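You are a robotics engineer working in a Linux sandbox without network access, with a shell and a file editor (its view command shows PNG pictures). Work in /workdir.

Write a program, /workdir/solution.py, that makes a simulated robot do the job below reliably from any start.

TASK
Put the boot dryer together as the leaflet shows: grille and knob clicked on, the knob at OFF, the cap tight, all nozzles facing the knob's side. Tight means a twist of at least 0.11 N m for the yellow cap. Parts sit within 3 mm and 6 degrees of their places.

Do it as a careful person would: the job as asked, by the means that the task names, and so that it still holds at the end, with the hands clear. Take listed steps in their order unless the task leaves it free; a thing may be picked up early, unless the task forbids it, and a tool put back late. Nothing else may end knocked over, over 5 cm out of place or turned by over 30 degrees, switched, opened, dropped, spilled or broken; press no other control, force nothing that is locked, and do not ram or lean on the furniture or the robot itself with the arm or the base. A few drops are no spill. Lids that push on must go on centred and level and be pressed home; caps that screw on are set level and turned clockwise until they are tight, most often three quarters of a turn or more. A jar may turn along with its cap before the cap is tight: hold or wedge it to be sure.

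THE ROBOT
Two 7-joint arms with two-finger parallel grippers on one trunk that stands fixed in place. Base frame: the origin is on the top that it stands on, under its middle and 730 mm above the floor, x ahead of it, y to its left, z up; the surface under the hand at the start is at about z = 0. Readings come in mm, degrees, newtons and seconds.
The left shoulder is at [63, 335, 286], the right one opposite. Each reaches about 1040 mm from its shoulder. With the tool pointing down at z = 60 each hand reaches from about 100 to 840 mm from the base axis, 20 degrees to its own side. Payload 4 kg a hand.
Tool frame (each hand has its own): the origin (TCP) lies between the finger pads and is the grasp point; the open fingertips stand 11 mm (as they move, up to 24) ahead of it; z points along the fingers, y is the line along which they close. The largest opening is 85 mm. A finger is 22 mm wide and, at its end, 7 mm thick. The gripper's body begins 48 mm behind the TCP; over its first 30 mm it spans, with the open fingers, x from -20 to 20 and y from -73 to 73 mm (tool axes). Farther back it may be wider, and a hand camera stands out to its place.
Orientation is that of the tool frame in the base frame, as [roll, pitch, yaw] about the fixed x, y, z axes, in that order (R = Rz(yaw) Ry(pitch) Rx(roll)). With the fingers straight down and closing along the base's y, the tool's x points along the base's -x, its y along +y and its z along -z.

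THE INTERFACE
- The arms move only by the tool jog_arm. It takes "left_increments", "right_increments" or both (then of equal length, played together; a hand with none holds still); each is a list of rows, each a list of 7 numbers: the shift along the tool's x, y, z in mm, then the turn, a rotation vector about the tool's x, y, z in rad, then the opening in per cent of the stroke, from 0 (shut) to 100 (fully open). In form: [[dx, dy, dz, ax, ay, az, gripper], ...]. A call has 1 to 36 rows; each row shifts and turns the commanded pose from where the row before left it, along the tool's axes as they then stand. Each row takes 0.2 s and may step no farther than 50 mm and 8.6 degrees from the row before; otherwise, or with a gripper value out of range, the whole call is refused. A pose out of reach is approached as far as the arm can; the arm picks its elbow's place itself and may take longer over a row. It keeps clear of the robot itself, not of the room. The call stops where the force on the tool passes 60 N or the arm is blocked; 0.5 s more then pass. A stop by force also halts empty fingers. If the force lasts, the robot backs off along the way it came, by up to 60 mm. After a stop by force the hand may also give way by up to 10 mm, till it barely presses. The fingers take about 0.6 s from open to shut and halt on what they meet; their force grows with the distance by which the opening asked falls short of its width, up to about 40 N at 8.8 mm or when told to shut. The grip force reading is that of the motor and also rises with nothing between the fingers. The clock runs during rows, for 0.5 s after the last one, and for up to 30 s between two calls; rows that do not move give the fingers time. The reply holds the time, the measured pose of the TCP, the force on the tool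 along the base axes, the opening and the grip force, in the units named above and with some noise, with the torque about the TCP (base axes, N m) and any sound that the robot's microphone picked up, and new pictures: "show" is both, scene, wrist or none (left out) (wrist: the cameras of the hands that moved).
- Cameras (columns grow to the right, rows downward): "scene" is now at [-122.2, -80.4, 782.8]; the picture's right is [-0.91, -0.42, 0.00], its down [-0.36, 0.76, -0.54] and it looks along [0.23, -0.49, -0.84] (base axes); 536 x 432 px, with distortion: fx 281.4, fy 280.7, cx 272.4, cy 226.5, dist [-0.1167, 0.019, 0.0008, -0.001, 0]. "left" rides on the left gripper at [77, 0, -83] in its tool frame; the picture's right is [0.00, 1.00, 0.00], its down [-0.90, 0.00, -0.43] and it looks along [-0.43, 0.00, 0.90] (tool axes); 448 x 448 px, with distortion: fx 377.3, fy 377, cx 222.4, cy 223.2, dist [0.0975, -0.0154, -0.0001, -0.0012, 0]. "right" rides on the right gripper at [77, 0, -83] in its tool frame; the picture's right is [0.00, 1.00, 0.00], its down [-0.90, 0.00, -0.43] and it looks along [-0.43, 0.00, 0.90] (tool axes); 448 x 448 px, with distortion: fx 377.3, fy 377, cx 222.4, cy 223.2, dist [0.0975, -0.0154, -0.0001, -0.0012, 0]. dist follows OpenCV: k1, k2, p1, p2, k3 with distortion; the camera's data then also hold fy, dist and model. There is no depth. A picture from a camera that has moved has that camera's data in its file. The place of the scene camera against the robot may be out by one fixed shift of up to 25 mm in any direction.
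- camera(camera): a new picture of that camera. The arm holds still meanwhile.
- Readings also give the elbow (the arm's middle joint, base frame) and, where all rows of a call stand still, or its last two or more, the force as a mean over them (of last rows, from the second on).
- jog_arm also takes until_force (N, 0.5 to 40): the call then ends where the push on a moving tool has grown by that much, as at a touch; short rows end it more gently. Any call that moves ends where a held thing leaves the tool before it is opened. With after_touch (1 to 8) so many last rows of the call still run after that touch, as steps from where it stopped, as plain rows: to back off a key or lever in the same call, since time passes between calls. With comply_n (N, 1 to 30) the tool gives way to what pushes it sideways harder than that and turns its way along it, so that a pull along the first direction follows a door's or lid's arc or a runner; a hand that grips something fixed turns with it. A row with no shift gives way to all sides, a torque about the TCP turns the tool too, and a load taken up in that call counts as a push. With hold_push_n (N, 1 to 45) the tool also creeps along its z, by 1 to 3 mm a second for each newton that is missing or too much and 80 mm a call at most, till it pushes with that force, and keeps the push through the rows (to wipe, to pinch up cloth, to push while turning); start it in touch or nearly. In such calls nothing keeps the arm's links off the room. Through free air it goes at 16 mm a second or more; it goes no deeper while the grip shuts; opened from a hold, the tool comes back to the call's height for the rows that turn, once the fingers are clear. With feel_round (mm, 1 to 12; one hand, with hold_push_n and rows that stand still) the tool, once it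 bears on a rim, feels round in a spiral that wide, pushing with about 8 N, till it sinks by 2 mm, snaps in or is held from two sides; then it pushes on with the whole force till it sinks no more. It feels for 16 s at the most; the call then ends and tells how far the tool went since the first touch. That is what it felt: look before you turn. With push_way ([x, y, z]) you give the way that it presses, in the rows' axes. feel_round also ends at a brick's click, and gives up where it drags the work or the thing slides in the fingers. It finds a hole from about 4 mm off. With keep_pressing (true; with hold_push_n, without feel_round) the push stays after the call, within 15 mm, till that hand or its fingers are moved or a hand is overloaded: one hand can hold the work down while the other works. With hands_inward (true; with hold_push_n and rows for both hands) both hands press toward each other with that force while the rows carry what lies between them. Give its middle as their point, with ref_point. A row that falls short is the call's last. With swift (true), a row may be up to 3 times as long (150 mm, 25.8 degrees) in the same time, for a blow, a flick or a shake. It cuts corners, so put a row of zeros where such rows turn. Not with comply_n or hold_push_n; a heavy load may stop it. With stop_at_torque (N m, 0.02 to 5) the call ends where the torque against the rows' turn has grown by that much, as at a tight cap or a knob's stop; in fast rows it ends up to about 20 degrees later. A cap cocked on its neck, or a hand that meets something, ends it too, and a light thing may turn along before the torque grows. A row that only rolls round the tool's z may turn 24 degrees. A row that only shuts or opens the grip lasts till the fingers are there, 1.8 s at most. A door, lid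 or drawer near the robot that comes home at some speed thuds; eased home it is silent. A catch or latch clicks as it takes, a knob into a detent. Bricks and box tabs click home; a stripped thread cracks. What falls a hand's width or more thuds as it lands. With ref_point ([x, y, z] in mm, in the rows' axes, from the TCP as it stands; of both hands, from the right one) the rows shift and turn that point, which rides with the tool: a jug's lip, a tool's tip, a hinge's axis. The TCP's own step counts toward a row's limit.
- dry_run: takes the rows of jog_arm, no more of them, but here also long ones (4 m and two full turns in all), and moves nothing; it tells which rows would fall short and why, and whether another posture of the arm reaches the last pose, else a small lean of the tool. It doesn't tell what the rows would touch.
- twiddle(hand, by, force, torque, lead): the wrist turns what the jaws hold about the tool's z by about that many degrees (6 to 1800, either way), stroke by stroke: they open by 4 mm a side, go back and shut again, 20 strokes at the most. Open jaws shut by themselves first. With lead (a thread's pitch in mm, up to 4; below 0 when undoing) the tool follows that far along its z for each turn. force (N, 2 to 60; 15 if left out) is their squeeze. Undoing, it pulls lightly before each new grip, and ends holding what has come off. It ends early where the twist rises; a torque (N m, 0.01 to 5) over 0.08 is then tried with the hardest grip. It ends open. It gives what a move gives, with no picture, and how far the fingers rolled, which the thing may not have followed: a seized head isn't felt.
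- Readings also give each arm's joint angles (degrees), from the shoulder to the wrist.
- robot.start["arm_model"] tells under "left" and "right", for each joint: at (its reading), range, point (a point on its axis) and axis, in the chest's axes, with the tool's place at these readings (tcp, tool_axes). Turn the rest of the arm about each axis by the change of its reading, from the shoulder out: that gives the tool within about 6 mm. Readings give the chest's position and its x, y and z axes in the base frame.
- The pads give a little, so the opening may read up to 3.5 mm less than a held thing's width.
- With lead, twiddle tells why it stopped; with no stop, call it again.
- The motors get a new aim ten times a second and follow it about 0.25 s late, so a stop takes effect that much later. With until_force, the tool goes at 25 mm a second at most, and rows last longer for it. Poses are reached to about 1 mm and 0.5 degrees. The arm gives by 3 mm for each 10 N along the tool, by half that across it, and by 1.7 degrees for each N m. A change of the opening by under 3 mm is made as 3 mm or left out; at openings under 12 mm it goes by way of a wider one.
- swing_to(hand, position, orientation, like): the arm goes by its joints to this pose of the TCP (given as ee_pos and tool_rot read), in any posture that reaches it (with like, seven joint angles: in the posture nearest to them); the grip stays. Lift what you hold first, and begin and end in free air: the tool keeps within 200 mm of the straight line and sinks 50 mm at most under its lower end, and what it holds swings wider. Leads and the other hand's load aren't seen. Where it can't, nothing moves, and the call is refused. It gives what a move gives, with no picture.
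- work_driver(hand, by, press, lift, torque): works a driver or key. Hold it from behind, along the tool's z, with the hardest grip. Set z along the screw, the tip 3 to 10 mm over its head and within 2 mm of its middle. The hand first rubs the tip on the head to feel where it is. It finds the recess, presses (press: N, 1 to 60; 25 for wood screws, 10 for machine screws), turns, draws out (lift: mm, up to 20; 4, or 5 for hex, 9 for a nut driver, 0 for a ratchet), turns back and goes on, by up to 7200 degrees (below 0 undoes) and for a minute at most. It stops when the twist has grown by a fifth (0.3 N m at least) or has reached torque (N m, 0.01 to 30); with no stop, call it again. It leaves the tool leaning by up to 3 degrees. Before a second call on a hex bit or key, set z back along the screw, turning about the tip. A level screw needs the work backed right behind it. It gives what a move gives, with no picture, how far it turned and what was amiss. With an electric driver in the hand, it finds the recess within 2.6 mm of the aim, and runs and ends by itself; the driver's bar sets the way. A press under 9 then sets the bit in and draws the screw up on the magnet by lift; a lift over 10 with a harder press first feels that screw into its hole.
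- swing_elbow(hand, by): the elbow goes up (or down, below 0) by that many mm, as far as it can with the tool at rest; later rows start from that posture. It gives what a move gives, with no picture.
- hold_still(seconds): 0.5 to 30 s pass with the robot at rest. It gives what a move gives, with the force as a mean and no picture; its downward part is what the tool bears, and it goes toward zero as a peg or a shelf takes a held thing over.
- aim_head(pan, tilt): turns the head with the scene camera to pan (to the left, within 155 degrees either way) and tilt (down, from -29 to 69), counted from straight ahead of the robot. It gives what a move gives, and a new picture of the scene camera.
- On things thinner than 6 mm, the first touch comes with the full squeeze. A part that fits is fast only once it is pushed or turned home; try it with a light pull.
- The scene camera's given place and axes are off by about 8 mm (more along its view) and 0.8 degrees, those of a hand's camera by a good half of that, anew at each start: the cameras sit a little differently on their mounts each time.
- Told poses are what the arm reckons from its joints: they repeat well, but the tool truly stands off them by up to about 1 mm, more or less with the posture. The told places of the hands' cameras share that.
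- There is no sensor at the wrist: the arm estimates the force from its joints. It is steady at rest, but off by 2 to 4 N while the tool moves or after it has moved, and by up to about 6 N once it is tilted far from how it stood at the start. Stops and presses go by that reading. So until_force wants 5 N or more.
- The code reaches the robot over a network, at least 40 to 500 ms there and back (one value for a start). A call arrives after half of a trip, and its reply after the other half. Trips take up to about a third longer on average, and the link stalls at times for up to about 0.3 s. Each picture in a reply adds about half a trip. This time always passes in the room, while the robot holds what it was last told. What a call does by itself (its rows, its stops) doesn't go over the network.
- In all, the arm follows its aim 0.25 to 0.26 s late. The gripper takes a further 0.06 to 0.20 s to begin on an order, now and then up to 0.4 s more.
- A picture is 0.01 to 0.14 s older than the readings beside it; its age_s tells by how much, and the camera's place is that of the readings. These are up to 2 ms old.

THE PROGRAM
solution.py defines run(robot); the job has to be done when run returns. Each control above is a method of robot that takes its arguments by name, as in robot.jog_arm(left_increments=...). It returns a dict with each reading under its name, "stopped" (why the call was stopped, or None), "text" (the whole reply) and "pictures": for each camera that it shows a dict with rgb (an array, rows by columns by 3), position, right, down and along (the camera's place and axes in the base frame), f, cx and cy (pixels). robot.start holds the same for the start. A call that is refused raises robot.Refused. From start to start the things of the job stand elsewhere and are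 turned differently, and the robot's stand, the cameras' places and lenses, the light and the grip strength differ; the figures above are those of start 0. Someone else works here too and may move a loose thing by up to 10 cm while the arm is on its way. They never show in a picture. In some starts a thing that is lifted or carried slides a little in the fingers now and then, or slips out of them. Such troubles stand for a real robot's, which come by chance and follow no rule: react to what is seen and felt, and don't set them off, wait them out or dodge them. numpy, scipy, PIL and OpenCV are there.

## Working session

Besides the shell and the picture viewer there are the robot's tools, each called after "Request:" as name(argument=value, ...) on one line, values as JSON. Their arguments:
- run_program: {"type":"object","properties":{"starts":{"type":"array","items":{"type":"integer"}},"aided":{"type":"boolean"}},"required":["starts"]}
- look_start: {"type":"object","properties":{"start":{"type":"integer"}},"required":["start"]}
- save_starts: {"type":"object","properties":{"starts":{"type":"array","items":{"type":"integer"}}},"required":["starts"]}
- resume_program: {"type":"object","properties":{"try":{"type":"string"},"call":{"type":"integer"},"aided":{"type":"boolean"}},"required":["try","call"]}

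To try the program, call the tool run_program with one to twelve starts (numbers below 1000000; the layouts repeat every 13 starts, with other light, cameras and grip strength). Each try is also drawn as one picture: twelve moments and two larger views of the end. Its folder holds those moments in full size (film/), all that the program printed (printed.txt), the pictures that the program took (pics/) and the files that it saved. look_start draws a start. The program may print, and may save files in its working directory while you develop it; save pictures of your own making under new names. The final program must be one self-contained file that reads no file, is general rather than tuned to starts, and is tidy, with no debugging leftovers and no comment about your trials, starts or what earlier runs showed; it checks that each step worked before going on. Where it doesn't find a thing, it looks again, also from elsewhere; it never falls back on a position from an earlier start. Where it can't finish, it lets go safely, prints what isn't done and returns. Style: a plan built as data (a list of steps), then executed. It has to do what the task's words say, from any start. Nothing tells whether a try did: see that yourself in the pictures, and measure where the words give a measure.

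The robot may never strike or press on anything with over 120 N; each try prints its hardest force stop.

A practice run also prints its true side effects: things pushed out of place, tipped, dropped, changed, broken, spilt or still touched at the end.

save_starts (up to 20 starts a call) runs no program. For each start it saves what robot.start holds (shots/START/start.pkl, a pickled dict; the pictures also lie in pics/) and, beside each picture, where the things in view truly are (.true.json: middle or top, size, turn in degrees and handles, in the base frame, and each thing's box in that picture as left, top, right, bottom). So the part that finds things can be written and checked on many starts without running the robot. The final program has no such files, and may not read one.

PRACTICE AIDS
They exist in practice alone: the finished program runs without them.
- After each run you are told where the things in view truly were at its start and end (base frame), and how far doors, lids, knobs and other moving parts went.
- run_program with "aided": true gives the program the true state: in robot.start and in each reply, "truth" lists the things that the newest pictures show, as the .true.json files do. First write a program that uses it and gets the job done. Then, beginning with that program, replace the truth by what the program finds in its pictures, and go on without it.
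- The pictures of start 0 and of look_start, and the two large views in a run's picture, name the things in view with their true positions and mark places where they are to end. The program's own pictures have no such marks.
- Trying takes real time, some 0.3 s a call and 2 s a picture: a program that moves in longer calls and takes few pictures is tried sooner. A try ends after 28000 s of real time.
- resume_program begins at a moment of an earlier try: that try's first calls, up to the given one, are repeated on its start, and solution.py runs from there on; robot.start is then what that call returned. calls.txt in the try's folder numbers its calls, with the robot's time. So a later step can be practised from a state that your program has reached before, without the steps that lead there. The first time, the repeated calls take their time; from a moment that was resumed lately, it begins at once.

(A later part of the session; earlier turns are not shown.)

```bash
cd /workdir && cat src/30_camera.py src/40_find.py
```

```text
# ---------------------------------------------------------------- pictures

COLOURS = {  # lowest and highest hue, saturation and brightness (1 is that of the table)
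    "blue": ((200, 0.17, 0), (260, 1, 9)), "orange": ((10, 0.44, 0), (34, 1, 9)),
    "yellow": ((44, 0.15, 0), (80, 1, 9)), "green": ((90, 0.2, 0), (160, 1, 9)),
    "white": ((0, 0, 0.93), (360, 0.22, 9)), "grey": ((0, 0, 0), (360, 0.27, 9)),
    "dark": ((0, 0, 0), (360, 0.3, 0.85)), "strong": ((0, 0.22, 0), (360, 1, 9))}
DIRECTIONS = 8


def balanced_hsv(rgb):
    """Hue, saturation and brightness, with the picture's greys made neutral and the table's brightness 1."""
    smooth = cv2.GaussianBlur(rgb, (0, 0), 1).astype(np.float32) + 1
    pixels = smooth[::3, ::3].reshape(-1, 3)
    saturation = 1 - pixels.min(1) / pixels.max(1)
    greys = pixels[saturation <= max(0.25, np.percentile(saturation, 10))]
    tint = np.median(greys / greys.max(1, keepdims=True), axis=0)
    return cv2.cvtColor(smooth / tint / np.float32(np.percentile(greys.max(1), 70)), cv2.COLOR_RGB2HSV)


class View:
    """A picture of the hand camera, with the tool's pose and opening at that moment."""

    def __init__(self, picture, tool, width, mount):
        self.lens, self.tool, self.width = picture, tool, width
        self.rgb = picture["rgb"]
        self.size = np.array(self.rgb.shape[1::-1])
        self.image = np.sqrt(self.rgb.astype(np.float32) + 4)
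        self.hsv = balanced_hsv(self.rgb).astype(np.float16)
        axes = Rotation.from_matrix(np.c_[picture["right"], picture["down"], picture["along"]]).as_matrix()
        self.told = frame(axes, picture["position"])
        self.maps = {}
        self.remount(mount)

    def remount(self, mount):
        """Applies the camera's measured offset from its told place."""
        self.pose = self.told @ mount
        self.eye = self.pose[:3, 3]
        blind = np.zeros(self.rgb.shape[:2], np.uint8)
        for corners in gripper(round(self.width)).solids[:6]:
            outline = self.project(apply(self.tool, corners)).round().astype(np.int32)
            cv2.fillConvexPoly(blind, cv2.convexHull(outline), 1)
        blind[[0, -1]] = blind[:, [0, -1]] = 1
        self.blind = cv2.dilate(blind, np.ones((7, 7), np.uint8)) > 0

    def project(self, points):
        local = (points - self.eye) @ self.pose[:3, :3]
        depth = np.maximum(local[..., 2], 1)
        x, y = local[..., 0] / depth, local[..., 1] / depth
        k1, k2, p1, p2, k3 = self.lens["dist"]
        r = np.minimum(x * x + y * y, 2)
        gain = 1 + r * (k1 + r * (k2 + r * k3))
        u = self.lens["f"] * (x * gain + 2 * p1 * x * y + p2 * (r + 2 * x * x)) + self.lens["cx"]
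        v = self.lens["fy"] * (y * gain + p1 * (r + 2 * y * y) + 2 * p2 * x * y) + self.lens["cy"]
        return np.stack([u, v], -1)

    def cells(self, pixels):
        """Row and column indices of pixels; those outside fall on the blind border."""
        index = np.clip(pixels + 0.5, 0, self.size - 1).astype(int)
        return index[..., 1], index[..., 0]

    def clear(self, points, obstacles=()):
        """Which points are in the picture, and behind neither the fingers nor an obstacle."""
        seen = ~self.blind[self.cells(self.project(points))]
        rays = (points - self.eye) / norm(points - self.eye, axis=1, keepdims=True)
        for shape, pose in obstacles:
            middle = apply(pose, shape.centre) - self.eye
            near = seen & (middle @ middle - (rays @ middle) ** 2 < (shape.radius + 2) ** 2)
            if near.any():
                back = inv(pose)
                seen[near] = ~shape.hides(apply(back, points[near]), apply(back, self.eye), 1.0)
        return seen

    def coloured(self, points, colour):
        """Which points are in the picture, and which of those have the colour; the hand shades what is near it."""
        cells = self.cells(self.project(points))
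        low, high = COLOURS[colour]
        hsv, seen = self.hsv[cells].astype(np.float32), ~self.blind[cells]
        light = np.clip(norm(points - self.tool[:3, 3], axis=-1) / 220, 0.4, 1)
        bright = hsv[..., 2] >= low[2] * light
        return seen, seen & bright & np.all(hsv[..., :2] >= low[:2], -1) & np.all(hsv <= high, -1)

    def edge_maps(self, radius):
        """For each direction, a map (0 to 255) of how near, within `radius` pixels, an edge runs that way."""
        if radius not in self.maps:
            smooth = cv2.GaussianBlur(self.image, (0, 0), 0.9)
            dx, dy = (cv2.Sobel(smooth, cv2.CV_32F, *order, scale=1 / 8) for order in ((1, 0), (0, 1)))
            strength = np.clip((np.sqrt((dx * dx + dy * dy).sum(2)) - 0.1) / 0.2, 0, 1)
            across = 0.5 * np.arctan2(2 * (dx * dy).sum(2), (dx * dx - dy * dy).sum(2))
            disc = cv2.getStructuringElement(cv2.MORPH_ELLIPSE, (2 * radius - 1,) * 2)
            maps = ((255 * strength * np.sin(across - np.pi * index / DIRECTIONS) ** 12).astype(np.uint8)
                    for index in range(DIRECTIONS))
            self.maps[radius] = np.array([
                cv2.GaussianBlur(cv2.dilate(cv2.blur(layer, (2, 2)), disc), (0, 0), radius / 2) for layer in maps])
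        return self.maps[radius]

    def nearest_edges(self, pixels, directions, reach):
        """Signed distance to the best edge across each direction, and that edge's strength."""
        normals = np.c_[-directions[:, 1], directions[:, 0]]
        steps = np.arange(-reach - 2, reach + 2.01, 0.5)
        grid = (pixels[:, None, None] + steps[:, None, None] * normals[:, None, None]
                + np.array([-1.5, 0, 1.5])[:, None] * directions[:, None, None])
        grid = grid.astype(np.float32).reshape(len(pixels), -1, 2)
        profile = cv2.remap(self.image, grid, None, cv2.INTER_LINEAR, borderMode=cv2.BORDER_REPLICATE)
        profile = profile.reshape(len(pixels), len(steps), 3, 3).mean(2)
        slope = 2 * norm(gaussian_filter1d(profile, 1.3, axis=1, order=1), axis=2)
        middle, offsets = slope[:, 1:-1], steps[1:-1]
        peaks = (middle >= slope[:, :-2]) & (middle > slope[:, 2:]) & (np.abs(offsets) <= reach)
        merit = peaks * middle / (middle + 0.5) * np.exp(-(offsets / reach) ** 2)
        best, rows = merit.argmax(1) + 1, np.arange(len(pixels))
        before, top, after = (slope[rows, best + k] for k in (-1, 0, 1))
        fine = 0.25 * (before - after) / np.minimum(before - 2 * top + after, -1e-9)
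        found = merit.max(1) > 0
        return np.where(found, steps[best] + fine, reach), found * np.clip((top - 0.12) / 0.25, 0, 1)

    def match(self, shape, pose, reach, obstacles=()):
        """Visible edge points of a shape, with the pixel gradient, miss and strength of each."""
        eye = apply(inv(pose), self.eye)
        index = np.flatnonzero(shape.showing(eye))
        index = index[~shape.hides(shape.points[index], eye)]
        index = index[self.clear(apply(pose, shape.points[index]), obstacles)]
        points = apply(pose, shape.points[index])
        if not len(points):
            return points, points, np.zeros(0), np.zeros(0)
        pixels = self.project(points)
        slopes = self.project(points[:, None] + np.eye(3)) - pixels[:, None]
        directions = np.einsum("nk,nkp->np", shape.tangents[index] @ pose[:3, :3].T, slopes)
        directions /= norm(directions, axis=1, keepdims=True) + 1e-9
        gradient = slopes[..., 1] * directions[:, :1] - slopes[..., 0] * directions[:, 1:]
        return (points, gradient, *self.nearest_edges(pixels, directions, reach))


def leverage(points, gradient, axes):
    """Pixels by which edge points move per mm and degree of a nudge in the frame `axes`."""
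    torque = np.cross(points - axes[:3, 3], gradient)
    return np.c_[gradient @ axes[:3, :3], np.radians(torque) @ axes[:3, :3]]


def robust_step(jacobian, miss, strength, slack, travelled, reach):
    """Least squares step that discounts outliers; `slack` is the prior spread of each unknown."""
    step, stiffness = np.zeros(len(slack)), 0.3 / np.maximum(slack, 1e-4) ** 2
    for scale in np.geomspace(reach, 0.25 * reach, 5):
        weighted = jacobian.T * strength / (1 + ((miss - jacobian @ step) / scale) ** 2) ** 2
        step = np.linalg.solve(weighted @ jacobian + np.diag(stiffness), weighted @ miss - stiffness * travelled)
    return step


def support(shape, pose, views, obstacles=()):
    """The share of a shape's visible edge points that lie on edges in the pictures, and their number."""
    matches = [view.match(shape, pose, 2, obstacles) for view in views]
    hits = np.concatenate([strength * np.exp(-(miss / 1.3) ** 2) for _, _, miss, strength in matches])
    return hits.sum() / max(len(hits), 12), len(hits)


def fit(shape, pose, views, slack, axes=None, reaches=(6, 4, 3, 2), obstacles=()):
    """Moves a shape onto the edges in the pictures, within `slack` along and about `axes`."""
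    axes = shift(*apply(pose, shape.centre)) if axes is None else axes
    travelled, start = np.zeros(6), inv(axes) @ pose
    for reach in reaches:
        points, gradient, miss, strength = map(
            np.concatenate, zip(*(view.match(shape, pose, reach, obstacles) for view in views)))
        jacobian = leverage(points, gradient, axes @ shift(*travelled[:3]))
        travelled = travelled + robust_step(jacobian, miss, strength, np.array(slack, float), travelled, reach)
        pose = axes @ nudge(travelled) @ start
    return pose


def calibrate(views, housing, mount):
    """Fits the camera's offset on the hand and the housing's pose together."""
    slack = np.array([8, 8, 12, 1, 1, 1, 30, 30, 0.1, 0, 0, 10.0])
    for reach in (10, 8, 6, 4, 3, 2, 2):
        rows = []
        for view in views:
            points, gradient, miss, strength = view.match(HOUSING.shape, housing, reach)
            rows.append((np.c_[-leverage(points, gradient, view.pose), leverage(points, gradient, housing)],
                         miss, strength))
        travelled = np.r_[mount[:3, 3], np.degrees(rotation_vector(mount)), 0, 0, housing[2, 3], 0, 0, 0]
        step = robust_step(*map(np.concatenate, zip(*rows)), slack, travelled, reach)
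        mount, housing = mount @ nudge(step[:6]), housing @ nudge(step[6:])
        for view in views:
            view.remount(mount)
    return housing, mount



# ---------------------------------------------------------------- finding things

ON_SURFACE = (4, 4, 0.7, 0, 0, 6)
ANY_WAY = (4, 4, 4, 6, 6, 6)
SETTLED = (3, 3, 0.7, 1.5, 1.5, 4)
SEATED = (1.5, 1.5, 1, 1.5, 1.5, 2)
IN_FINGERS = (1.5, 0.4, 1.5, 0.4, 2, 0.4)
CLOSE, WIDE = (6, 4, 3, 2), (12, 9, 6, 4, 3, 2)
SURE, FOUND, GOOD = 0.45, 0.58, 0.75


def near_colour(colour, spots, views):
    """Which spots have the colour close above them in some picture."""
    return np.any([view.coloured(spots + offset, colour)[1]
                   for view in views for offset in box((-14, 0, 14), (-14, 0, 14), [14])], axis=0)


def colour_share(kind, poses, views):
    """For each pose, the share of the part's core that shows its colour."""
    points = np.einsum("nij,mj->nmi", poses[:, :3, :3], kind.core) + poses[:, None, :3, 3]
    seen, right = np.sum([view.coloured(points, kind.colour) for view in views], axis=(0, 3))
    return right / np.maximum(seen, 5)


def edge_share(shape, poses, views, tolerance):
    """For each pose, the share of the shape's edges that have a like edge within `tolerance` mm."""
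    rotations, places = poses[:, :3, :3], poses[:, :3, 3]
    hits, counts = np.zeros((2, len(poses)))
    for view in views:
        centres = rotations @ shape.centre + places
        near = np.flatnonzero(np.abs(view.project(centres) - view.size / 2).max(1) < 0.55 * view.size[0])
        if not len(near):
            continue
        radius = tolerance * view.lens["f"] / np.median(norm(centres[near] - view.eye, axis=1))
        owner, sample = np.nonzero(shape.showing(np.einsum("nji,nj->ni", rotations[near], view.eye - places[near])))
        owner = near[owner]
        points = np.einsum("nij,nj->ni", rotations[owner], shape.points[sample]) + places[owner]
        pixels = view.project(points)
        ahead = view.project(points + np.einsum("nij,nj->ni", rotations[owner], shape.tangents[sample])) - pixels
        direction = np.round(np.arctan2(ahead[:, 1], ahead[:, 0]) * DIRECTIONS / np.pi).astype(int) % DIRECTIONS
        cells = view.cells(pixels)
        seen = ~view.blind[cells]
        hits += np.bincount(owner, seen * view.edge_maps(max(2, round(radius)))[(direction, *cells)], len(poses))
        counts += np.bincount(owner, seen, len(poses))
    return hits / 255 / (counts + 6)


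def likely_poses(kind, poses, views, tolerance, count):
    """The few distinct poses, out of many, that agree best with the pictures."""
    scores = np.zeros(len(poses))
    for chunk in np.array_split(np.arange(len(poses)), len(poses) // 1000 + 1):
        colour = colour_share(kind, poses[chunk], views)
        chunk, colour = chunk[colour > 0.5], colour[colour > 0.5]
        scores[chunk] = np.sqrt(colour) * edge_share(kind.rough, poses[chunk], views, tolerance)
    for view in views:
        view.maps.clear()
    order = np.argsort(-scores)[:min(4000, np.sum(scores > 0.2))]
    corners = kind.shape.corners[[0, len(kind.shape.corners) // 2, -1]]
    places = np.einsum("nij,mj->nmi", poses[order, :3, :3], corners) + poses[order, None, :3, 3]
    chosen = []
    while len(order) and len(chosen) < count:
        chosen.append(poses[order[0]].astype(float))
        apart = norm(places - places[0], axis=2).max(1) > 3 * tolerance
        if sum(gap(pose, chosen[-1])[0] < 30 for pose in chosen) > count / 4:
            apart &= norm(poses[order, :3, 3] - chosen[-1][:3, 3], axis=1) > 30
        order, places = order[apart], places[apart]
    return chosen


def belief(kind, pose, views, obstacles=()):
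    """How well the pictures bear out that the part is there, from 0 to 1."""
    points = apply(pose, kind.core)
    shown = np.array([np.array(view.coloured(points, kind.colour)) & view.clear(points, obstacles) for view in views])
    seen, right = shown.sum(axis=(0, 2))
    return support(kind.shape, pose, views, obstacles)[0] * min(1, (right + 1) / (0.7 * seen + 1))


def placements(kind, rests, spots):
    """Poses for every way of resting, every distinct heading and every spot."""
    stances = []
    for rest in rests:
        period = 360 / kind.symmetry if abs(rest[2, 2]) > 0.99 else 360
        step = min(period, max(10, 400 / kind.shape.radius)) if kind.shape.radius < 100 else 6
        stances += [turn(Z, yaw) @ rest for yaw in np.linspace(0, period, round(period / step), endpoint=False)]
    poses = np.tile(np.float32(stances), (len(spots), 1, 1, 1))
    poses[:, :, :3, 3] += spots[:, None]
    return poses.reshape(-1, 4, 4)


def grid(x, y, step):
    return box(np.arange(x[0], x[1] + 1, step), np.arange(y[0], y[1] + 1, step), [0])


def aim_pointer(pose, views):
    """The knob's pose turned so that its red mark runs toward -x; None if the mark doesn't show."""
    face = grid((-16, 16), (-16, 16), 0.4)
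    face = face[norm(face, axis=1) < 16]
    points = apply(pose, face + KNOB.height * Z)
    heading = np.zeros(3)
    for view in views:
        if apply(inv(pose), view.eye)[2] < 40 or not view.clear(points).all():
            continue
        red, green, blue = cv2.remap(view.image, view.project(points)[None].astype(np.float32), None,
                                     cv2.INTER_LINEAR)[0].T
        redness = red / (green + blue)
        redness = np.clip(redness / np.median(redness) - 1.08, 0, 1)
        middle = redness @ face / (redness.sum() + 1e-9)
        if redness.mean() < 0.004 or norm(middle) < 4:
            continue
        way = middle / norm(middle)
        for _ in range(3):
            ahead, aside = (face - middle) @ way, (face - middle) @ np.cross(Z, way)
            weights = (redness + 1e-6) * np.clip(5.5 - np.abs(ahead), 0, 1) * (np.abs(aside) < 4)
            slope = np.polyfit(ahead, aside, 1, w=np.sqrt(weights))[0]
            way = apply(turn(Z, np.degrees(np.arctan(slope))), way)
        heading += way / norm(view.eye - pose[:3, 3]) ** 3
    return pose @ turn(Z, np.degrees(np.arctan2(-heading[1], -heading[0]))) if heading.any() else None


def oriented(kind, pose, views):
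    """Settles what a round part's outline leaves open: which end is its hollow foot, and where its mark points."""
    if kind.symmetry != ROUND or kind.reversible:
        return pose
    ends = [pose, pose @ kind.flip]
    evidence = [(share - SURE) * count for share, count in (support(kind.shape, end, views) for end in ends)]
    ends = ends[::-1] if evidence[1] > evidence[0] + 2 else ends
    pointed = [aim_pointer(end, views) for end in ends if kind.pointer]
    return next((end for end in pointed if end is not None), ends[0])
```

```bash
cd /workdir && cat src/50_arm.py src/60_scene.py; cat dev/build.sh; cat dev/inj.py; cat dev/ed.py
```

```text
# ---------------------------------------------------------------- the arm

class Arm:
    """Kinematics of one arm, from the model in the start readings."""

    def __init__(self, start, side):
        model = start["arm_model"][side]
        chest = frame(np.array(start["chest axes"]).T, start["chest position"])
        self.rest = np.array(model["at"])
        self.low, self.high = np.array(model["range"]).T
        self.joints = apply(chest, np.array(model["point"]))
        self.axes = np.array(model["axis"]) @ chest[:3, :3].T
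        self.axes /= norm(self.axes, axis=1, keepdims=True)
        self.tool = chest @ frame(Rotation.from_matrix(np.array(model["tool_axes"]).T).as_matrix(), model["tcp"])
        self.shoulder = np.r_[self.joints[0, :2], self.joints[1, 2]]
        self.upper = norm(self.joints[3] - self.joints[1])
        self.fore = norm(self.joints[5] - self.joints[3])
        self.hand = norm(self.tool[:3, 3] - self.joints[5])

    def forward(self, angles):
        """The tool's pose, the joints' places and their axes at these joint angles."""
        turns = Rotation.from_rotvec(self.axes * np.radians(angles - self.rest)[:, None]).as_matrix()
        rotation, offset, joints, axes = np.eye(3), np.zeros(3), np.empty((7, 3)), np.empty((7, 3))
        for i in range(7):
            joints[i], axes[i] = rotation @ self.joints[i] + offset, rotation @ self.axes[i]
            rotation = rotation @ turns[i]
            offset = joints[i] - rotation @ self.joints[i]
        return frame(rotation, offset) @ self.tool, joints, axes

    def track(self, angles, pose, moving=np.ones(7), rounds=4):
        """Joint angles for a pose by least motion, as the robot picks them; None if out of reach."""
        for _ in range(rounds + 1):
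            tool, joints, axes = self.forward(angles)
            error = np.r_[(pose[:3, 3] - tool[:3, 3]) / 1000, tool[:3, :3] @ rotation_vector(inv(tool) @ pose)]
            if norm(error) < 1e-3:
                return angles
            jacobian = np.r_[np.cross(axes, tool[:3, 3] - joints).T / 1000, axes.T] * moving
            step = np.degrees(jacobian.T @ np.linalg.solve(jacobian @ jacobian.T + 1e-5 * np.eye(6), error))
            angles = angles + step * min(1, 25 / np.abs(step).max())
        return None

    def room(self, angles):
        """Degrees left to the nearest joint limit; a nearly straight elbow or wrist counts as one.

        The elbow's bend is the same in every posture, so it can go closer to its limit than the rest.
        """
        above = (self.high - angles) * (1, 1, 1, 3, 1, 1, 1)
        return min((angles - self.low).min(), above.min(), angles[3] - 10, abs(angles[5]) - 10)

    def posture(self, pose):
        """Elbow-up joint angles of the right arm for a pose, or None."""
        wrist = pose[:3, 3] - self.hand * pose[:3, 2] - self.shoulder
        span = norm(wrist)
        cosine = (span ** 2 - self.upper ** 2 - self.fore ** 2) / (2 * self.upper * self.fore)
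        if not -0.85 < cosine < 0.995:
            return None
        bend = np.arccos(cosine)
        heading = np.degrees(np.arctan2(wrist[1], wrist[0]))
        lean = np.arccos(wrist[2] / span) - np.arctan2(self.fore * np.sin(bend), self.upper + self.fore * cosine)
        local = turn(Y, -np.degrees(lean + bend)) @ turn(Z, -heading) @ pose @ turn(Z, 180)
        sideways = np.degrees(np.arctan2(local[1, 2], local[0, 2]))
        pitch = np.degrees(np.arccos(np.clip(local[2, 2], -1, 1)))
        roll = turn(Y, -pitch) @ turn(Z, -sideways) @ local
        seed = np.array([heading, np.degrees(lean), 0, np.degrees(bend), -sideways, pitch,
                         -np.degrees(np.arctan2(roll[1, 0], roll[0, 0]))])
        angles = self.track(seed, pose, np.array([1, 1, 0, 1, 1, 1, 1]), 12)
        return None if angles is None else (angles + 180) % 360 - 180

    def follow(self, angles, poses):
        """Joint angles along a path of poses, or None where a joint would run out."""
        trail, least = [], min(2.0, self.room(angles) - 0.5)
        for pose in poses:
            angles = self.track(angles, pose)
            if angles is None or self.room(angles) < least:
                return None
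            trail.append(angles)
        return trail


class Hand:
    """Sends one hand's moves to the robot and keeps its latest readings."""

    def __init__(self, robot, side):
        self.robot, self.side = robot, side
        self.arm = Arm(robot.start, side)
        self.opening = 85.0
        self.mount = np.eye(4)
        self.sounds = ""
        self.read(robot.start)

    def read(self, reply):
        self.reply = reply
        rotation = Rotation.from_euler("xyz", reply[self.side + "_tool_rot"], degrees=True).as_matrix()
        self.pose = frame(rotation, reply[self.side + "_ee_pos"])
        self.angles = np.array(reply[self.side + "_joint angles"], float)
        self.width = reply[self.side + "_gripper_width"]
        self.sounds += str(reply.get("heard") or "")
        return reply["stopped"]

    def call(self, control, **arguments):
        return self.read(getattr(self.robot, control)(**arguments))

    def jog(self, poses, **options):
        """Moves through poses, one a row; returns why the robot stopped, or None."""
        steps = [inv(a) @ b for a, b in zip([self.pose] + poses, poses)]
        rows = [[*map(float, step[:3, 3]), *map(float, rotation_vector(step)), float(self.opening / 0.85)]
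                for step in steps]
        for first in range(0, len(rows), 36):
            stopped = self.call("jog_arm", **{self.side + "_increments": rows[first:first + 36]}, **options)
            if stopped:
                return stopped
        return None

    def go(self, pose, step=35, degrees=7, **options):
        return self.jog(between(self.pose, pose, step, degrees), **options)

    def grip(self, opening):
        self.opening = float(np.clip(opening, 0, 85))
        self.jog([self.pose] * 2)

    def swing(self, pose, angles):
        orientation = Rotation.from_matrix(pose[:3, :3]).as_euler("xyz", degrees=True)
        return self.call("swing_to", hand=self.side, position=pose[:3, 3].tolist(),
                         orientation=orientation.tolist(), like=angles.tolist())

    def look(self):
        self.jog([self.pose], show="wrist")
        return View(self.reply["pictures"][self.side], self.pose, self.width, self.mount)


# ---------------------------------------------------------------- what is known of the table

WORK_AREA = (60, 460), (-1060, 60)
BEHIND = Shape([np.array([(x, y, z) for y in (-1300, 400) for x, z in ((70, 0), (-70, 280), (-600, 280), (-600, 0))])],
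               spacing=400)
COLUMN = Shape([round_post((0, 60), (330, 60))], spacing=100)


@dataclass(eq=False)
class Part:
    kind: Kind
    pose: np.ndarray

    @property
    def centre(self):
        return apply(self.pose, self.kind.shape.centre)

    @property
    def standing(self):
        """Upright on the table or in a holder."""
        return angle(self.pose[:3, 2], Z) < 4 and abs(self.pose[2, 3] - self.kind.upright[2, 3]) < 3


class Scene:
    """The housing, the parts fitted to it (in its frame), the loose parts and what stands around."""

    def __init__(self, arm):
        self.housing = None
        self.fitted, self.loose, self.holders = [], [], []
        self.fixtures = [(BEHIND, np.eye(4)), (COLUMN, shift(*arm.shoulder[:2], 0))]
        self.clutter = cKDTree(np.empty((0, 2)))
        self.extent = WORK_AREA

    def things(self, without=None):
        """Shapes and poses of everything known on the table."""
        if self.housing is None:
            return []
        return ([(HOUSING.rough, self.housing)] + [(HOLDER, pose) for pose in self.holders]
                + [(part.kind.rough, self.housing @ part.pose) for part in self.fitted if part is not without]
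                + [(part.kind.rough, part.pose) for part in self.loose if part is not without])

    def missing(self, kind):
        return STOCK[kind] - sum(part.kind is kind for part in self.fitted + self.loose)

    def vacant_holders(self):
        return [pose for pose in self.holders if all(gap(pose, part.pose)[0] > 25 for part in self.loose)]

    def surfaces(self, spots):
        """The spots, lifted onto the housing or a holder where they lie over one."""
        spots = spots.copy()
        for shape, pose in [(HOLDER, pose) for pose in self.holders] + [(HOUSING.rough, self.housing)]:
            over = shape.distance(apply(inv(pose), spots * (1, 1, 0) + 10 * Z)) < 0
            spots[over, 2] = IN_HOLDER + SPIGOT if shape is HOLDER else DECK
        return spots

    def find_housing(self, views, spots):
        """Searches the pictures for the housing; tells whether it was found."""
        poses = likely_poses(HOUSING, placements(HOUSING, [np.eye(4)], spots), views, 10, 8)
        poses = [fit(HOUSING.shape, pose, views, (15, 15, 10, 0, 0, 6), reaches=(10, 8, 6, 4, 3)) for pose in poses]
        beliefs = [support(HOUSING.shape, pose, views)[0] for pose in poses]
        if max(beliefs, default=0) < 0.36:
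            return False
        pose = poses[np.argmax(beliefs)]
        self.housing = raised(pose, -pose[2, 3])
        return True

    def judge(self, kind, guess, views, slack, without=None, reaches=CLOSE):
        """Fits a part from a first guess; returns the belief in it and its pose."""
        obstacles = self.things(without)
        if kind.spigot and Part(kind, guess).standing:
            obstacles.append((HOLDER, guess))
        pose = fit(kind.shape, guess, views, slack, None, reaches, obstacles)
        if kind.symmetry == ROUND:
            pose = pose @ turn(Z, -np.degrees(rotation_vector(inv(guess) @ pose)[2]))
        return belief(kind, pose, views, obstacles), pose

    def refine(self, kind, guess, views, slack, without=None):
        """Like judge, but where the fit is poor, places close by are tried as well."""
        score, pose = self.judge(kind, guess, views, slack, without, WIDE)
        if score < GOOD:
            spot = apply(guess, kind.shape.centre) * (1, 1, 0)
            nearby = placements(kind, [shift(*-spot) @ guess], spot + grid((-24, 24), (-24, 24), 3))
            others = [self.judge(kind, other, views, slack, without)
                      for other in likely_poses(kind, nearby, views, 2.5, 16)]
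            return max(others + [(score, pose)], key=lambda entry: entry[0] + 0.08 * (entry[1] is pose))
        return score, pose

    def locate(self, part, views):
        """Refines a loose part's pose from close by; tells whether it is still there."""
        kind = part.kind
        score, pose = self.refine(kind, part.pose, views, ON_SURFACE if part.standing else SETTLED, part)
        if score < SURE:
            return False
        pose = min((pose @ spin for spin in kind.alike), key=lambda pose: gap(pose, part.pose)[1])
        part.pose = oriented(kind, pose, views)
        return True

    def find(self, kind, views, spots, fallen=False):
        """Adds the missing parts of a kind that the pictures show, standing or fallen over."""
        spots = self.surfaces(spots) if fallen or not kind.spigot else spots
        for shape, pose in self.things():
            spots = spots[(shape.distance(apply(inv(pose), spots + 12 * Z)) > 6) | (shape is HOLDER)]
        spots = spots[near_colour(kind.colour, spots, views)]
        rests = [np.eye(4)] + kind.fallen if fallen else [kind.upright]
        found, count = [], 6 * self.missing(kind) + (18 if fallen else 6)
        for pose in likely_poses(kind, placements(kind, rests, spots), views, 4, count):
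            score, pose = self.judge(kind, pose, views, ON_SURFACE)
            if fallen:
                free_score, free_pose = self.judge(kind, pose, views, ANY_WAY)
                score, pose = (free_score, free_pose) if free_score > score + 0.06 else (score, pose)
            if support(kind.shape, pose, views, self.things())[1] > 0.7 * kind.shape.radius:
                found.append((score, pose))
        for score, pose in sorted(found, key=lambda entry: -entry[0]):
            core = apply(pose, kind.core)
            if score > SURE and self.missing(kind) > 0 and all(
                    other.kind.rough.distance(apply(inv(other.pose), core)).min() > 2 for other in self.loose):
                if score < GOOD:
                    score, pose = self.refine(kind, pose, views, ON_SURFACE)
                if score > FOUND:
                    self.add(Part(kind, pose), views)

    def add(self, part, views):
        part.pose = oriented(part.kind, part.pose, views)
        if part.kind.spigot and part.standing:
            self.holders = [pose for pose in self.holders if gap(pose, part.pose)[0] > 30] + [part.pose]
        self.loose.append(part)

    def review(self, views):
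        """Forgets the loose parts that the pictures show to be gone from their places."""
        for part in list(self.loose):
            obstacles = self.things(part)
            if support(part.kind.shape, part.pose, views, obstacles)[1] > 25:
                if self.judge(part.kind, part.pose, views, ON_SURFACE, part)[0] < SURE:
                    self.loose.remove(part)

    def note_surroundings(self, views):
        """Marks the coloured things that are not of the kit, and the stretch of table that the kit takes."""
        places = np.array([part.centre for part in self.loose] + [self.housing[:3, 3]])
        self.extent = tuple(zip(places.min(0), places.max(0)))[:2]
        spots = grid((WORK_AREA[0][0], self.extent[0][1]), (-1060, 200), 10) + 40 * Z
        seen, coloured = np.zeros((2, len(spots)))
        for view in views:
            beyond = spots + (spots - view.eye) * 40 / (view.eye[2] - 40)
            clear = view.clear(beyond, self.things()) & (np.abs(spots[:, 1] - view.eye[1]) < 200)
            seen += clear
            coloured += clear & view.coloured(spots, "strong")[1]
        spots = spots[(seen > 0) & (coloured == seen)]
        for shape, pose in self.things():
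            spots = spots[shape.distance(apply(inv(pose), spots - 30 * Z)) > 20]
        self.clutter = cKDTree(spots[:, :2])

    def crowding(self, points):
        """A cost for reaching low over foreign things, whose height isn't known."""
        low = points[points[:, 2] < 220]
        over = np.isfinite(self.clutter.query(low[:, :2], distance_upper_bound=15)[0])
        return np.sum(1 - low[over, 2] / 220) / 4

#!/bin/bash
# dev/build.sh [final | inj 'python settings']
cd /workdir
if [ "$1" = final ]; then cat src/*.py > solution.py
elif [ "$1" = inj ]; then (cat src/*.py dev/rec.py; echo 'DROP={}; MOVE=0; SEED=""'; echo "$2"; cat dev/inj.py) > solution.py
else cat src/*.py dev/rec.py > solution.py; fi
python3 -m py_compile solution.py && wc -l solution.py

# ---- practice only: opens the fingers in mid-carry, or falsifies remembered places, to exercise the recovery code
import random as _random
_INJ=dict(armed=False,job=None,rng=None)
_pick=Job.pick
def _ipick(self,part,grasp):
    first=part.standing and not getattr(self,'_done_%d'%len(self.scene.fitted),False)
    _pick(self,part,grasp)
    if first and _INJ['rng'].random()<DROP.get(part.kind.name,0):
        setattr(self,'_done_%d'%len(self.scene.fitted),True); _INJ['armed']=True
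Job.pick=_ipick
_jog=Hand.jog
def _ijog(self,poses,**o):
    if _INJ['armed'] and not o and len(poses)>=6:
        _INJ['armed']=False; k=_INJ['rng'].randrange(1,len(poses)-2)
        r=_jog(self,poses[:k])
        if r: return r
        self.opening=min(85,self.width+8); _jog(self,[self.pose]*2+poses[k:k+1]); self.grip(0)
        print('test drop at',np.round(self.pose[:3,3]))
        return 'the held thing left the tool'
    return _jog(self,poses,**o)
Hand.jog=_ijog
_carry=Job.carry_out
def _icarry(self,step):
    if _INJ['rng'] is None: _INJ['rng']=_random.Random(str(self.robot.start['pictures']['right']['rgb'][::50,::50].sum())+SEED)
    g=_INJ['rng']; sc=self.scene
    if step.kind and step.action is Job.insert and g.random()<MOVE:
        a=g.uniform(0,6.28); d=g.uniform(30,100)
        def about(p): return shift(d*np.cos(a),d*np.sin(a),0)@shift(*p)@turn(Z,yaw)@shift(*-p)
        yaw=g.uniform(-15,15)
        if g.random()<.35:
            sc.housing=about(sc.housing[:3,3])@sc.housing; print('test: housing belief off by %.0f'%d)
        else:
            group=(DUCT,) if step.kind is DUCT else (SHOE,BOOT) if step.kind.spigot else (step.kind,)
            P=[p for p in sc.loose if p.kind in group]; M=about(np.mean([p.pose[:3,3] for p in P],0))
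            sc.holders=[M@h if min(gap(h,p.pose)[0] for p in P)<30 else h for h in sc.holders]
            for p in P: p.pose=M@p.pose
            print('test:',step.kind.name,'belief off by %.0f'%d)
    return _carry(self,step)
Job.carry_out=_icarry
def sub(p,*pairs):
    p='/workdir/src/'+p; s=open(p).read()
    for a,b in pairs:
        assert s.count(a)==1,(p,s.count(a),a)
        s=s.replace(a,b)
    open(p,'w').write(s)
def block(p,a,b,new):
    p='/workdir/src/'+p; s=open(p).read(); i=s.index(a); j=s.index(b,i+1) if b else len(s)
    open(p,'w').write(s[:i]+new+s[j:])
```

```bash
cd /workdir && cat tmp/t.py; echo ------; cat tmp/t2.py; echo -----; cat dev/lib.py; echo ----; cat dev/rec.py
```

```text
exec(open('/workdir/dev/lib.py').read())
import time
def plan(R,S,part,place):
    P=Planner(R.arm,S); goal=Seat(S.housing@shift(*place),10,3,True); t=time.time()
    for i in range(3):
        c=None if part.kind.pointer and not part.standing else P.transfer(part,[goal]); c=c or P.detour(part,goal)
        if not c: print('  none'); break
        print('  ',part.kind.name,'w',c[0].width,'tilts %.0f %.0f'%(angle((part.pose@c[0].pose)[:3,2],-Z),angle((c[1].pose@c[0].pose)[:3,2],-Z)),'goal' if c[1] is goal else (c[1].pose[:3,3],round(angle(c[1].pose[:3,2],Z))),'%.1fs'%(time.time()-t))
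        if c[1] is goal: break
        part.pose=c[1].pose
R=Run('022_start1'); S=R.scene(311); plan(R,S,[p for p in S.loose if p.kind is DUCT and not p.standing][0],(*SOCKETS[2],45))
R=Run('022_start2'); S=R.scene(73); S.find(GRILLE,[R.view(c) for c in R.looks[-3:]],grid((250,450),(-950,-700),5),True); plan(R,S,S.loose[-1],(*RECESS,59))
R=Run('022_start3'); S=R.scene(182); V=[R.view(c) for c in R.looks if 176<c<=182]; S.find(KNOB,V,grid((250,450),(-550,-300),5)); print(vec(S.loose[-1].pose)); 
k=S.loose[-1]; print([[round((s-SURE)*n,1) for s,n in (support(KNOB.shape,e,vs) for e in (k.pose,k.pose@KNOB.flip))] for vs in (V,[R.view(186)],[R.view(192)])])
plan(R,S,k,(*SHAFT,66))
rng=np.random.default_rng(int(sys.argv[1])); R=Run('020_start3%d'%(1+int(sys.argv[1])))
import io,contextlib
for K,place,nfit in ((FILTER,(*RECESS,43),0),(GRILLE,(*RECESS,59),1),(CAPSULE,(*NECK,43),2),(CAP,(*NECK,71.5),3),(KNOB,(*SHAFT,66),4),(DUCT,(*SOCKETS[0],45),8),(DUCT,(*SOCKETS[0],115),12),(SHOE,(*SOCKETS[2],115),10),(BOOT,(*SOCKETS[3],185),14)):
    n=[c for c in R.looks if len(R.states[c]['fitted'])==nfit and R.states[c]['load']][0]; line=''
    for rest in K.fallen+[np.eye(4)]*(not K.spigot):
        line+=' |'
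        for trial in range(3):
            S=R.scene(n)
            while True:
                pose=shift(rng.uniform(120,430),rng.uniform(-950,-150),0)@turn(Z,rng.uniform(0,360))@rest
                if clearance(apply(pose,K.rough.skin)+Z*20,S.things()+S.fixtures)>12: break
            part=Part(K,pose); S.loose.append(part); t=time.time(); f=io.StringIO()
            with contextlib.redirect_stdout(f): plan(R,S,part,place)
            o=f.getvalue(); line+=' %s/%.0fs'%(o.count('\n') if 'goal' in o else 'X%d'%o.count('\n')+str(pose[:2,3].round()),time.time()-t)
    print(K.name,line,flush=True)
------
exec(open('/workdir/dev/lib.py').read())
R=Run('020_start31'); n=[c for c in R.looks if len(R.states[c]['fitted'])==3 and R.states[c]['load']][0]; S=R.scene(n); P=Planner(R.arm,S)
for K in (CAP,DUCT):
    d=Part(K,shift(370,-520,0)@K.fallen[1]); obst=S.things()+S.fixtures; src=Seat(d.pose,drop=0); beds=[b for b in P.beds(K) if abs(b.pose[2,2])<.5]; print(P.free_spots(K),K.fallen[0].round(2))
    for g in K.grasps:
        a=angle(g.pose[:3,2],-Z)
        if 119<a<151 and g.cost<(9 if K is CAP else 1):
            c=P.best_turning(g,src,obst)[0]; b=min(P.best_turning(g,s,obst)[0] for s in beds) if g.passes else -1
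            if c<np.inf or b<np.inf: print(K.name,vec(g.pose)[[0,2]],'%.0f'%a,'camz %.1f'%g.pose[2,0],'%.1f %.1f'%(c,b))
-----
import glob,pickle,sys,os
_src=''.join(open(f).read() for f in sorted(glob.glob('/workdir/src/*.py')))
open('/workdir/tmp/_all.py','w').write(_src)
exec(compile(_src,'/workdir/tmp/_all.py','exec'))
np.set_printoptions(precision=2,suppress=True,linewidth=200)
def load(f): return pickle.load(open(f,'rb'))
def tool_of(r,h='right'): return frame(Rotation.from_euler('xyz',r[h+'_tool_rot'],degrees=True).as_matrix(),r[h+'_ee_pos'])
def view_of(r,mount=np.eye(4)): return View(r['pictures']['right'],tool_of(r),r['right_gripper_width'],mount)
def vec(T): return np.r_[T[:3,3],np.degrees(rotation_vector(T))]
def save(f,im): cv2.imwrite(f,np.ascontiguousarray(im[...,::-1]))
def draw(v,items,sc=1,obst=()):
    im=cv2.resize(v.rgb,None,fx=sc,fy=sc,interpolation=cv2.INTER_CUBIC)
    for shape,pose in items:
        pts,_,miss,st=v.match(shape,pose,2,obst)
        for p,m,s in zip(v.project(pts) if len(pts) else [],miss,st):
            q=(p+.5)*sc-.5; cv2.circle(im,(int(round(q[0])),int(round(q[1]))),1,(0,255,0) if abs(m)<1 and s>.5 else (255,0,0),-1)
    return im
def sheet(ims,cols,f='/workdir/tmp/m.png'):
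    ims=list(ims)+[np.zeros_like(ims[0])]*(-len(ims)%cols)
    save(f,np.vstack([np.hstack(ims[i:i+cols]) for i in range(0,len(ims),cols)]))
NAMES={'fan housing':HOUSING,'white filter':FILTER,'blue grille':GRILLE,'green scent capsule':CAPSULE,'yellow cap':CAP,'timer knob':KNOB,'air duct':DUCT,'blue shoe nozzle':SHOE,'orange boot nozzle':BOOT}
def tthings(r):
    t=r.get('truth') or []; return t['things'] if isinstance(t,dict) else t
def tpose(t):
    k=NAMES[t['name']]; c=t['centre']
    return shift(c[0],c[1],t['foot_top_z'][0])@turn(Z,t['yaw']-90)@shift(-22.3*(k is BOOT),0,0)
def surveys():
    for f in sorted(glob.glob('/workdir/runs/01[23]_start*/rec.pkl'),key=lambda f:int(f.split('start')[1].split('/')[0])):
        st,log=load(f); P=[r for n,k,r in log if isinstance(r,dict) and r.get('pictures')]
        seen={(t['name'],*t['centre']):(NAMES[t['name']],tpose(t)) for r in P for t in tthings(r) if t['name'] in NAMES}
        yield int(f.split('start')[1].split('/')[0]),st,[view_of(r) for r in P],list(seen.values())
KN={k.name:k for k in NAMES.values()}
def stream(f):
    out=[]; f=open(f,'rb')
    while f.peek(1): out.append(pickle.load(f))
    return out
class Run:
    def __init__(s,d):
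        d=glob.glob('/workdir/runs/'+d)[-1]; s.dir=d
        s.start,s.log=load(d+'/rec.pkl'); s.log=s.log or stream(d+'/log.pkl'); s.states={x['call']:x for x in load(d+'/states.pkl')}; s.arm=Arm(s.start,'right'); s.looks=sorted(s.states)
        s.mount=s.states[s.looks[-1]]['mount']
    def view(s,n): return view_of(s.log[n-1][2],s.mount)
    def scene(s,n):
        x=s.states[max(c for c in s.looks if c<=n)]; sc=Scene(s.arm); sc.housing=x['housing']; sc.loose=[Part(KN[k],p) for k,p in x['loose']]; sc.fitted=[Part(KN[k],p) for k,p in x['fitted']]
        sc.holders=x['holders']; sc.clutter=cKDTree(x['clutter']); sc.extent=x['extent']; return sc
    def load(s,n):
        x=s.states[n]['load']; return x and Grasp(KN[x[0]],x[1],x[2])
    def show(s,calls,cols=4,sc=1,over=True):
        ims=[]
        for n in calls:
            v=s.view(n); S=s.scene(n); L=s.load(n); items=[]
            if over and S.housing is not None:
                items=[(HOUSING.shape,S.housing)]+[(p.kind.shape,p.pose) for p in S.loose]+[(p.kind.shape,S.housing@p.pose) for p in S.fitted]
                if L: items.append((L.kind.shape,v.tool@inv(L.pose)))
            im=draw(v,items,sc).copy(); cv2.putText(im,'#%d'%n,(5,20),0,.7,(255,0,255),2); ims.append(im)
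        sheet(ims,min(cols,len(ims)))
    def hand(s,n):
        class H: pass
        r=s.log[n-1][2]; h=H(); h.pose=tool_of(r); h.angles=np.array(r['right_joint angles'],float); h.width=r['right_gripper_width']; return h
----


# ---- development wrapper (not part of the final program)
_plain_run = run
_LOG = []
_NOTES = []
class _Rec:
    def __init__(s, robot):
        s._r=robot; s.start=robot.start; s.Refused=robot.Refused; s.log=_LOG
    def __getattr__(s, name):
        f=getattr(s._r,name)
        def g(**kw):
            try: r=f(**kw)
            except s.Refused as e:
                _keep((name,kw,str(e))); _say('REFUSED',name,e); raise
            _keep((name,kw,r))
            if r.get('stopped') or r.get('heard'):
                _say(name,'z %.1f'%r['right_ee_pos'][2],str(r.get('stopped'))[:110].replace('stopped in ','').replace(' (right hand)','').split(';')[0],r.get('heard') or '')
            return r
        return g
import pickle
def _keep(e):
    with open('log.pkl','ab') as f: pickle.dump(e,f)
    _LOG.append((e[0],None,{'time':e[2].get('time',0)} if isinstance(e[2],dict) else None))
def _say(*a):
    t=next((r.get('time',0) for n,k,r in reversed(_LOG) if isinstance(r,dict)),0)
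    with open('notes.txt','a') as f: f.write('#%d t=%.0f '%(len(_LOG),t)+' '.join(map(str,a))+'\n')
_print=print
def print(*a):
    _say(*a)
    if not str(a[0]).isupper(): _print('#%d'%len(_LOG),*[str(x)[:150] for x in a])
def _v(T): return None if T is None else np.round(np.r_[T[:3,3],np.degrees(rotation_vector(T))],1).tolist()
_STATES=[]
def _wrap(cls,name,show=None):
    f=getattr(cls,name)
    def g(self,*a,**k):
        if show is None:
            _say('>',name,*[getattr(x,'title',None) or getattr(getattr(x,'kind',x),'name','') for x in a]); return f(self,*a,**k)
        return show(self,f,a,k)
    setattr(cls,name,g)
for _n in('carry_out','pick','put','set_aside','search','unwind','look_around','survey','grip_in_place'): _wrap(Job,_n)
def _tl(self,f,a,k):
    old=self.load.pose; kind=self.load.kind; b0=support(kind.shape,a[0].tool@inv(old),[a[0]])[0]; r=f(self,*a,**k)
    T=a[0].tool@inv(self.load.pose); _say('   load',kind.name,'%.2f->%.2f'%(b0,support(kind.shape,T,[a[0]])[0]),_v(old@inv(self.load.pose))); return r
def _th(self,f,a,k):
    r=f(self,*a,**k); _say('   housing',_v(inv(a[1])@r@a[1])); return r
def _ts(self,f,a,k):
    r=f(self,*a,**k)
    if r is not a[1]: _say('   support',_v(inv(a[1])@r))
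    return r
def _lo(self,f,a,k):
    old=a[0].pose; r=f(self,*a,**k); p=a[0]
    _say('   locate',r,'%.2f'%self.judge(p.kind,p.pose,a[1],ON_SURFACE,p)[0],_v(p.pose),'d',np.round(gap(old,p.pose),1)); return r
def _lk(self,f,a,k):
    r=f(self,*a,**k); sc=self.scene
    _STATES.append(dict(call=len(_LOG),mount=self.hand.mount,housing=sc.housing,loose=[(p.kind.name,p.pose) for p in sc.loose],fitted=[(p.kind.name,p.pose) for p in sc.fitted],
        holders=list(sc.holders),clutter=sc.clutter.data,extent=sc.extent,load=self.load and (self.load.kind.name,self.load.pose,self.load.width))); return r
def _ad(self,f,a,k):
    r=f(self,*a,**k); p=a[0]; _say('   found',p.kind.name,_v(p.pose),'%.2f'%self.judge(p.kind,p.pose,a[1],ON_SURFACE,p)[0]); return r
_wrap(Job,'track_load',_tl); _wrap(Job,'track_housing',_th); _wrap(Job,'track_support',_ts); _wrap(Scene,'locate',_lo); _wrap(Job,'look',_lk); _wrap(Scene,'add',_ad)
def run(robot):
    import time,resource
    rec=_Rec(robot); t=time.process_time()
    try: _plain_run(rec)
    finally:
        pickle.dump((robot.start,None),open('rec.pkl','wb')); pickle.dump(_STATES,open('states.pkl','wb'))
        _print('cpu %.0f'%(time.process_time()-t),'MB',resource.getrusage(0).ru_maxrss//1024)
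```

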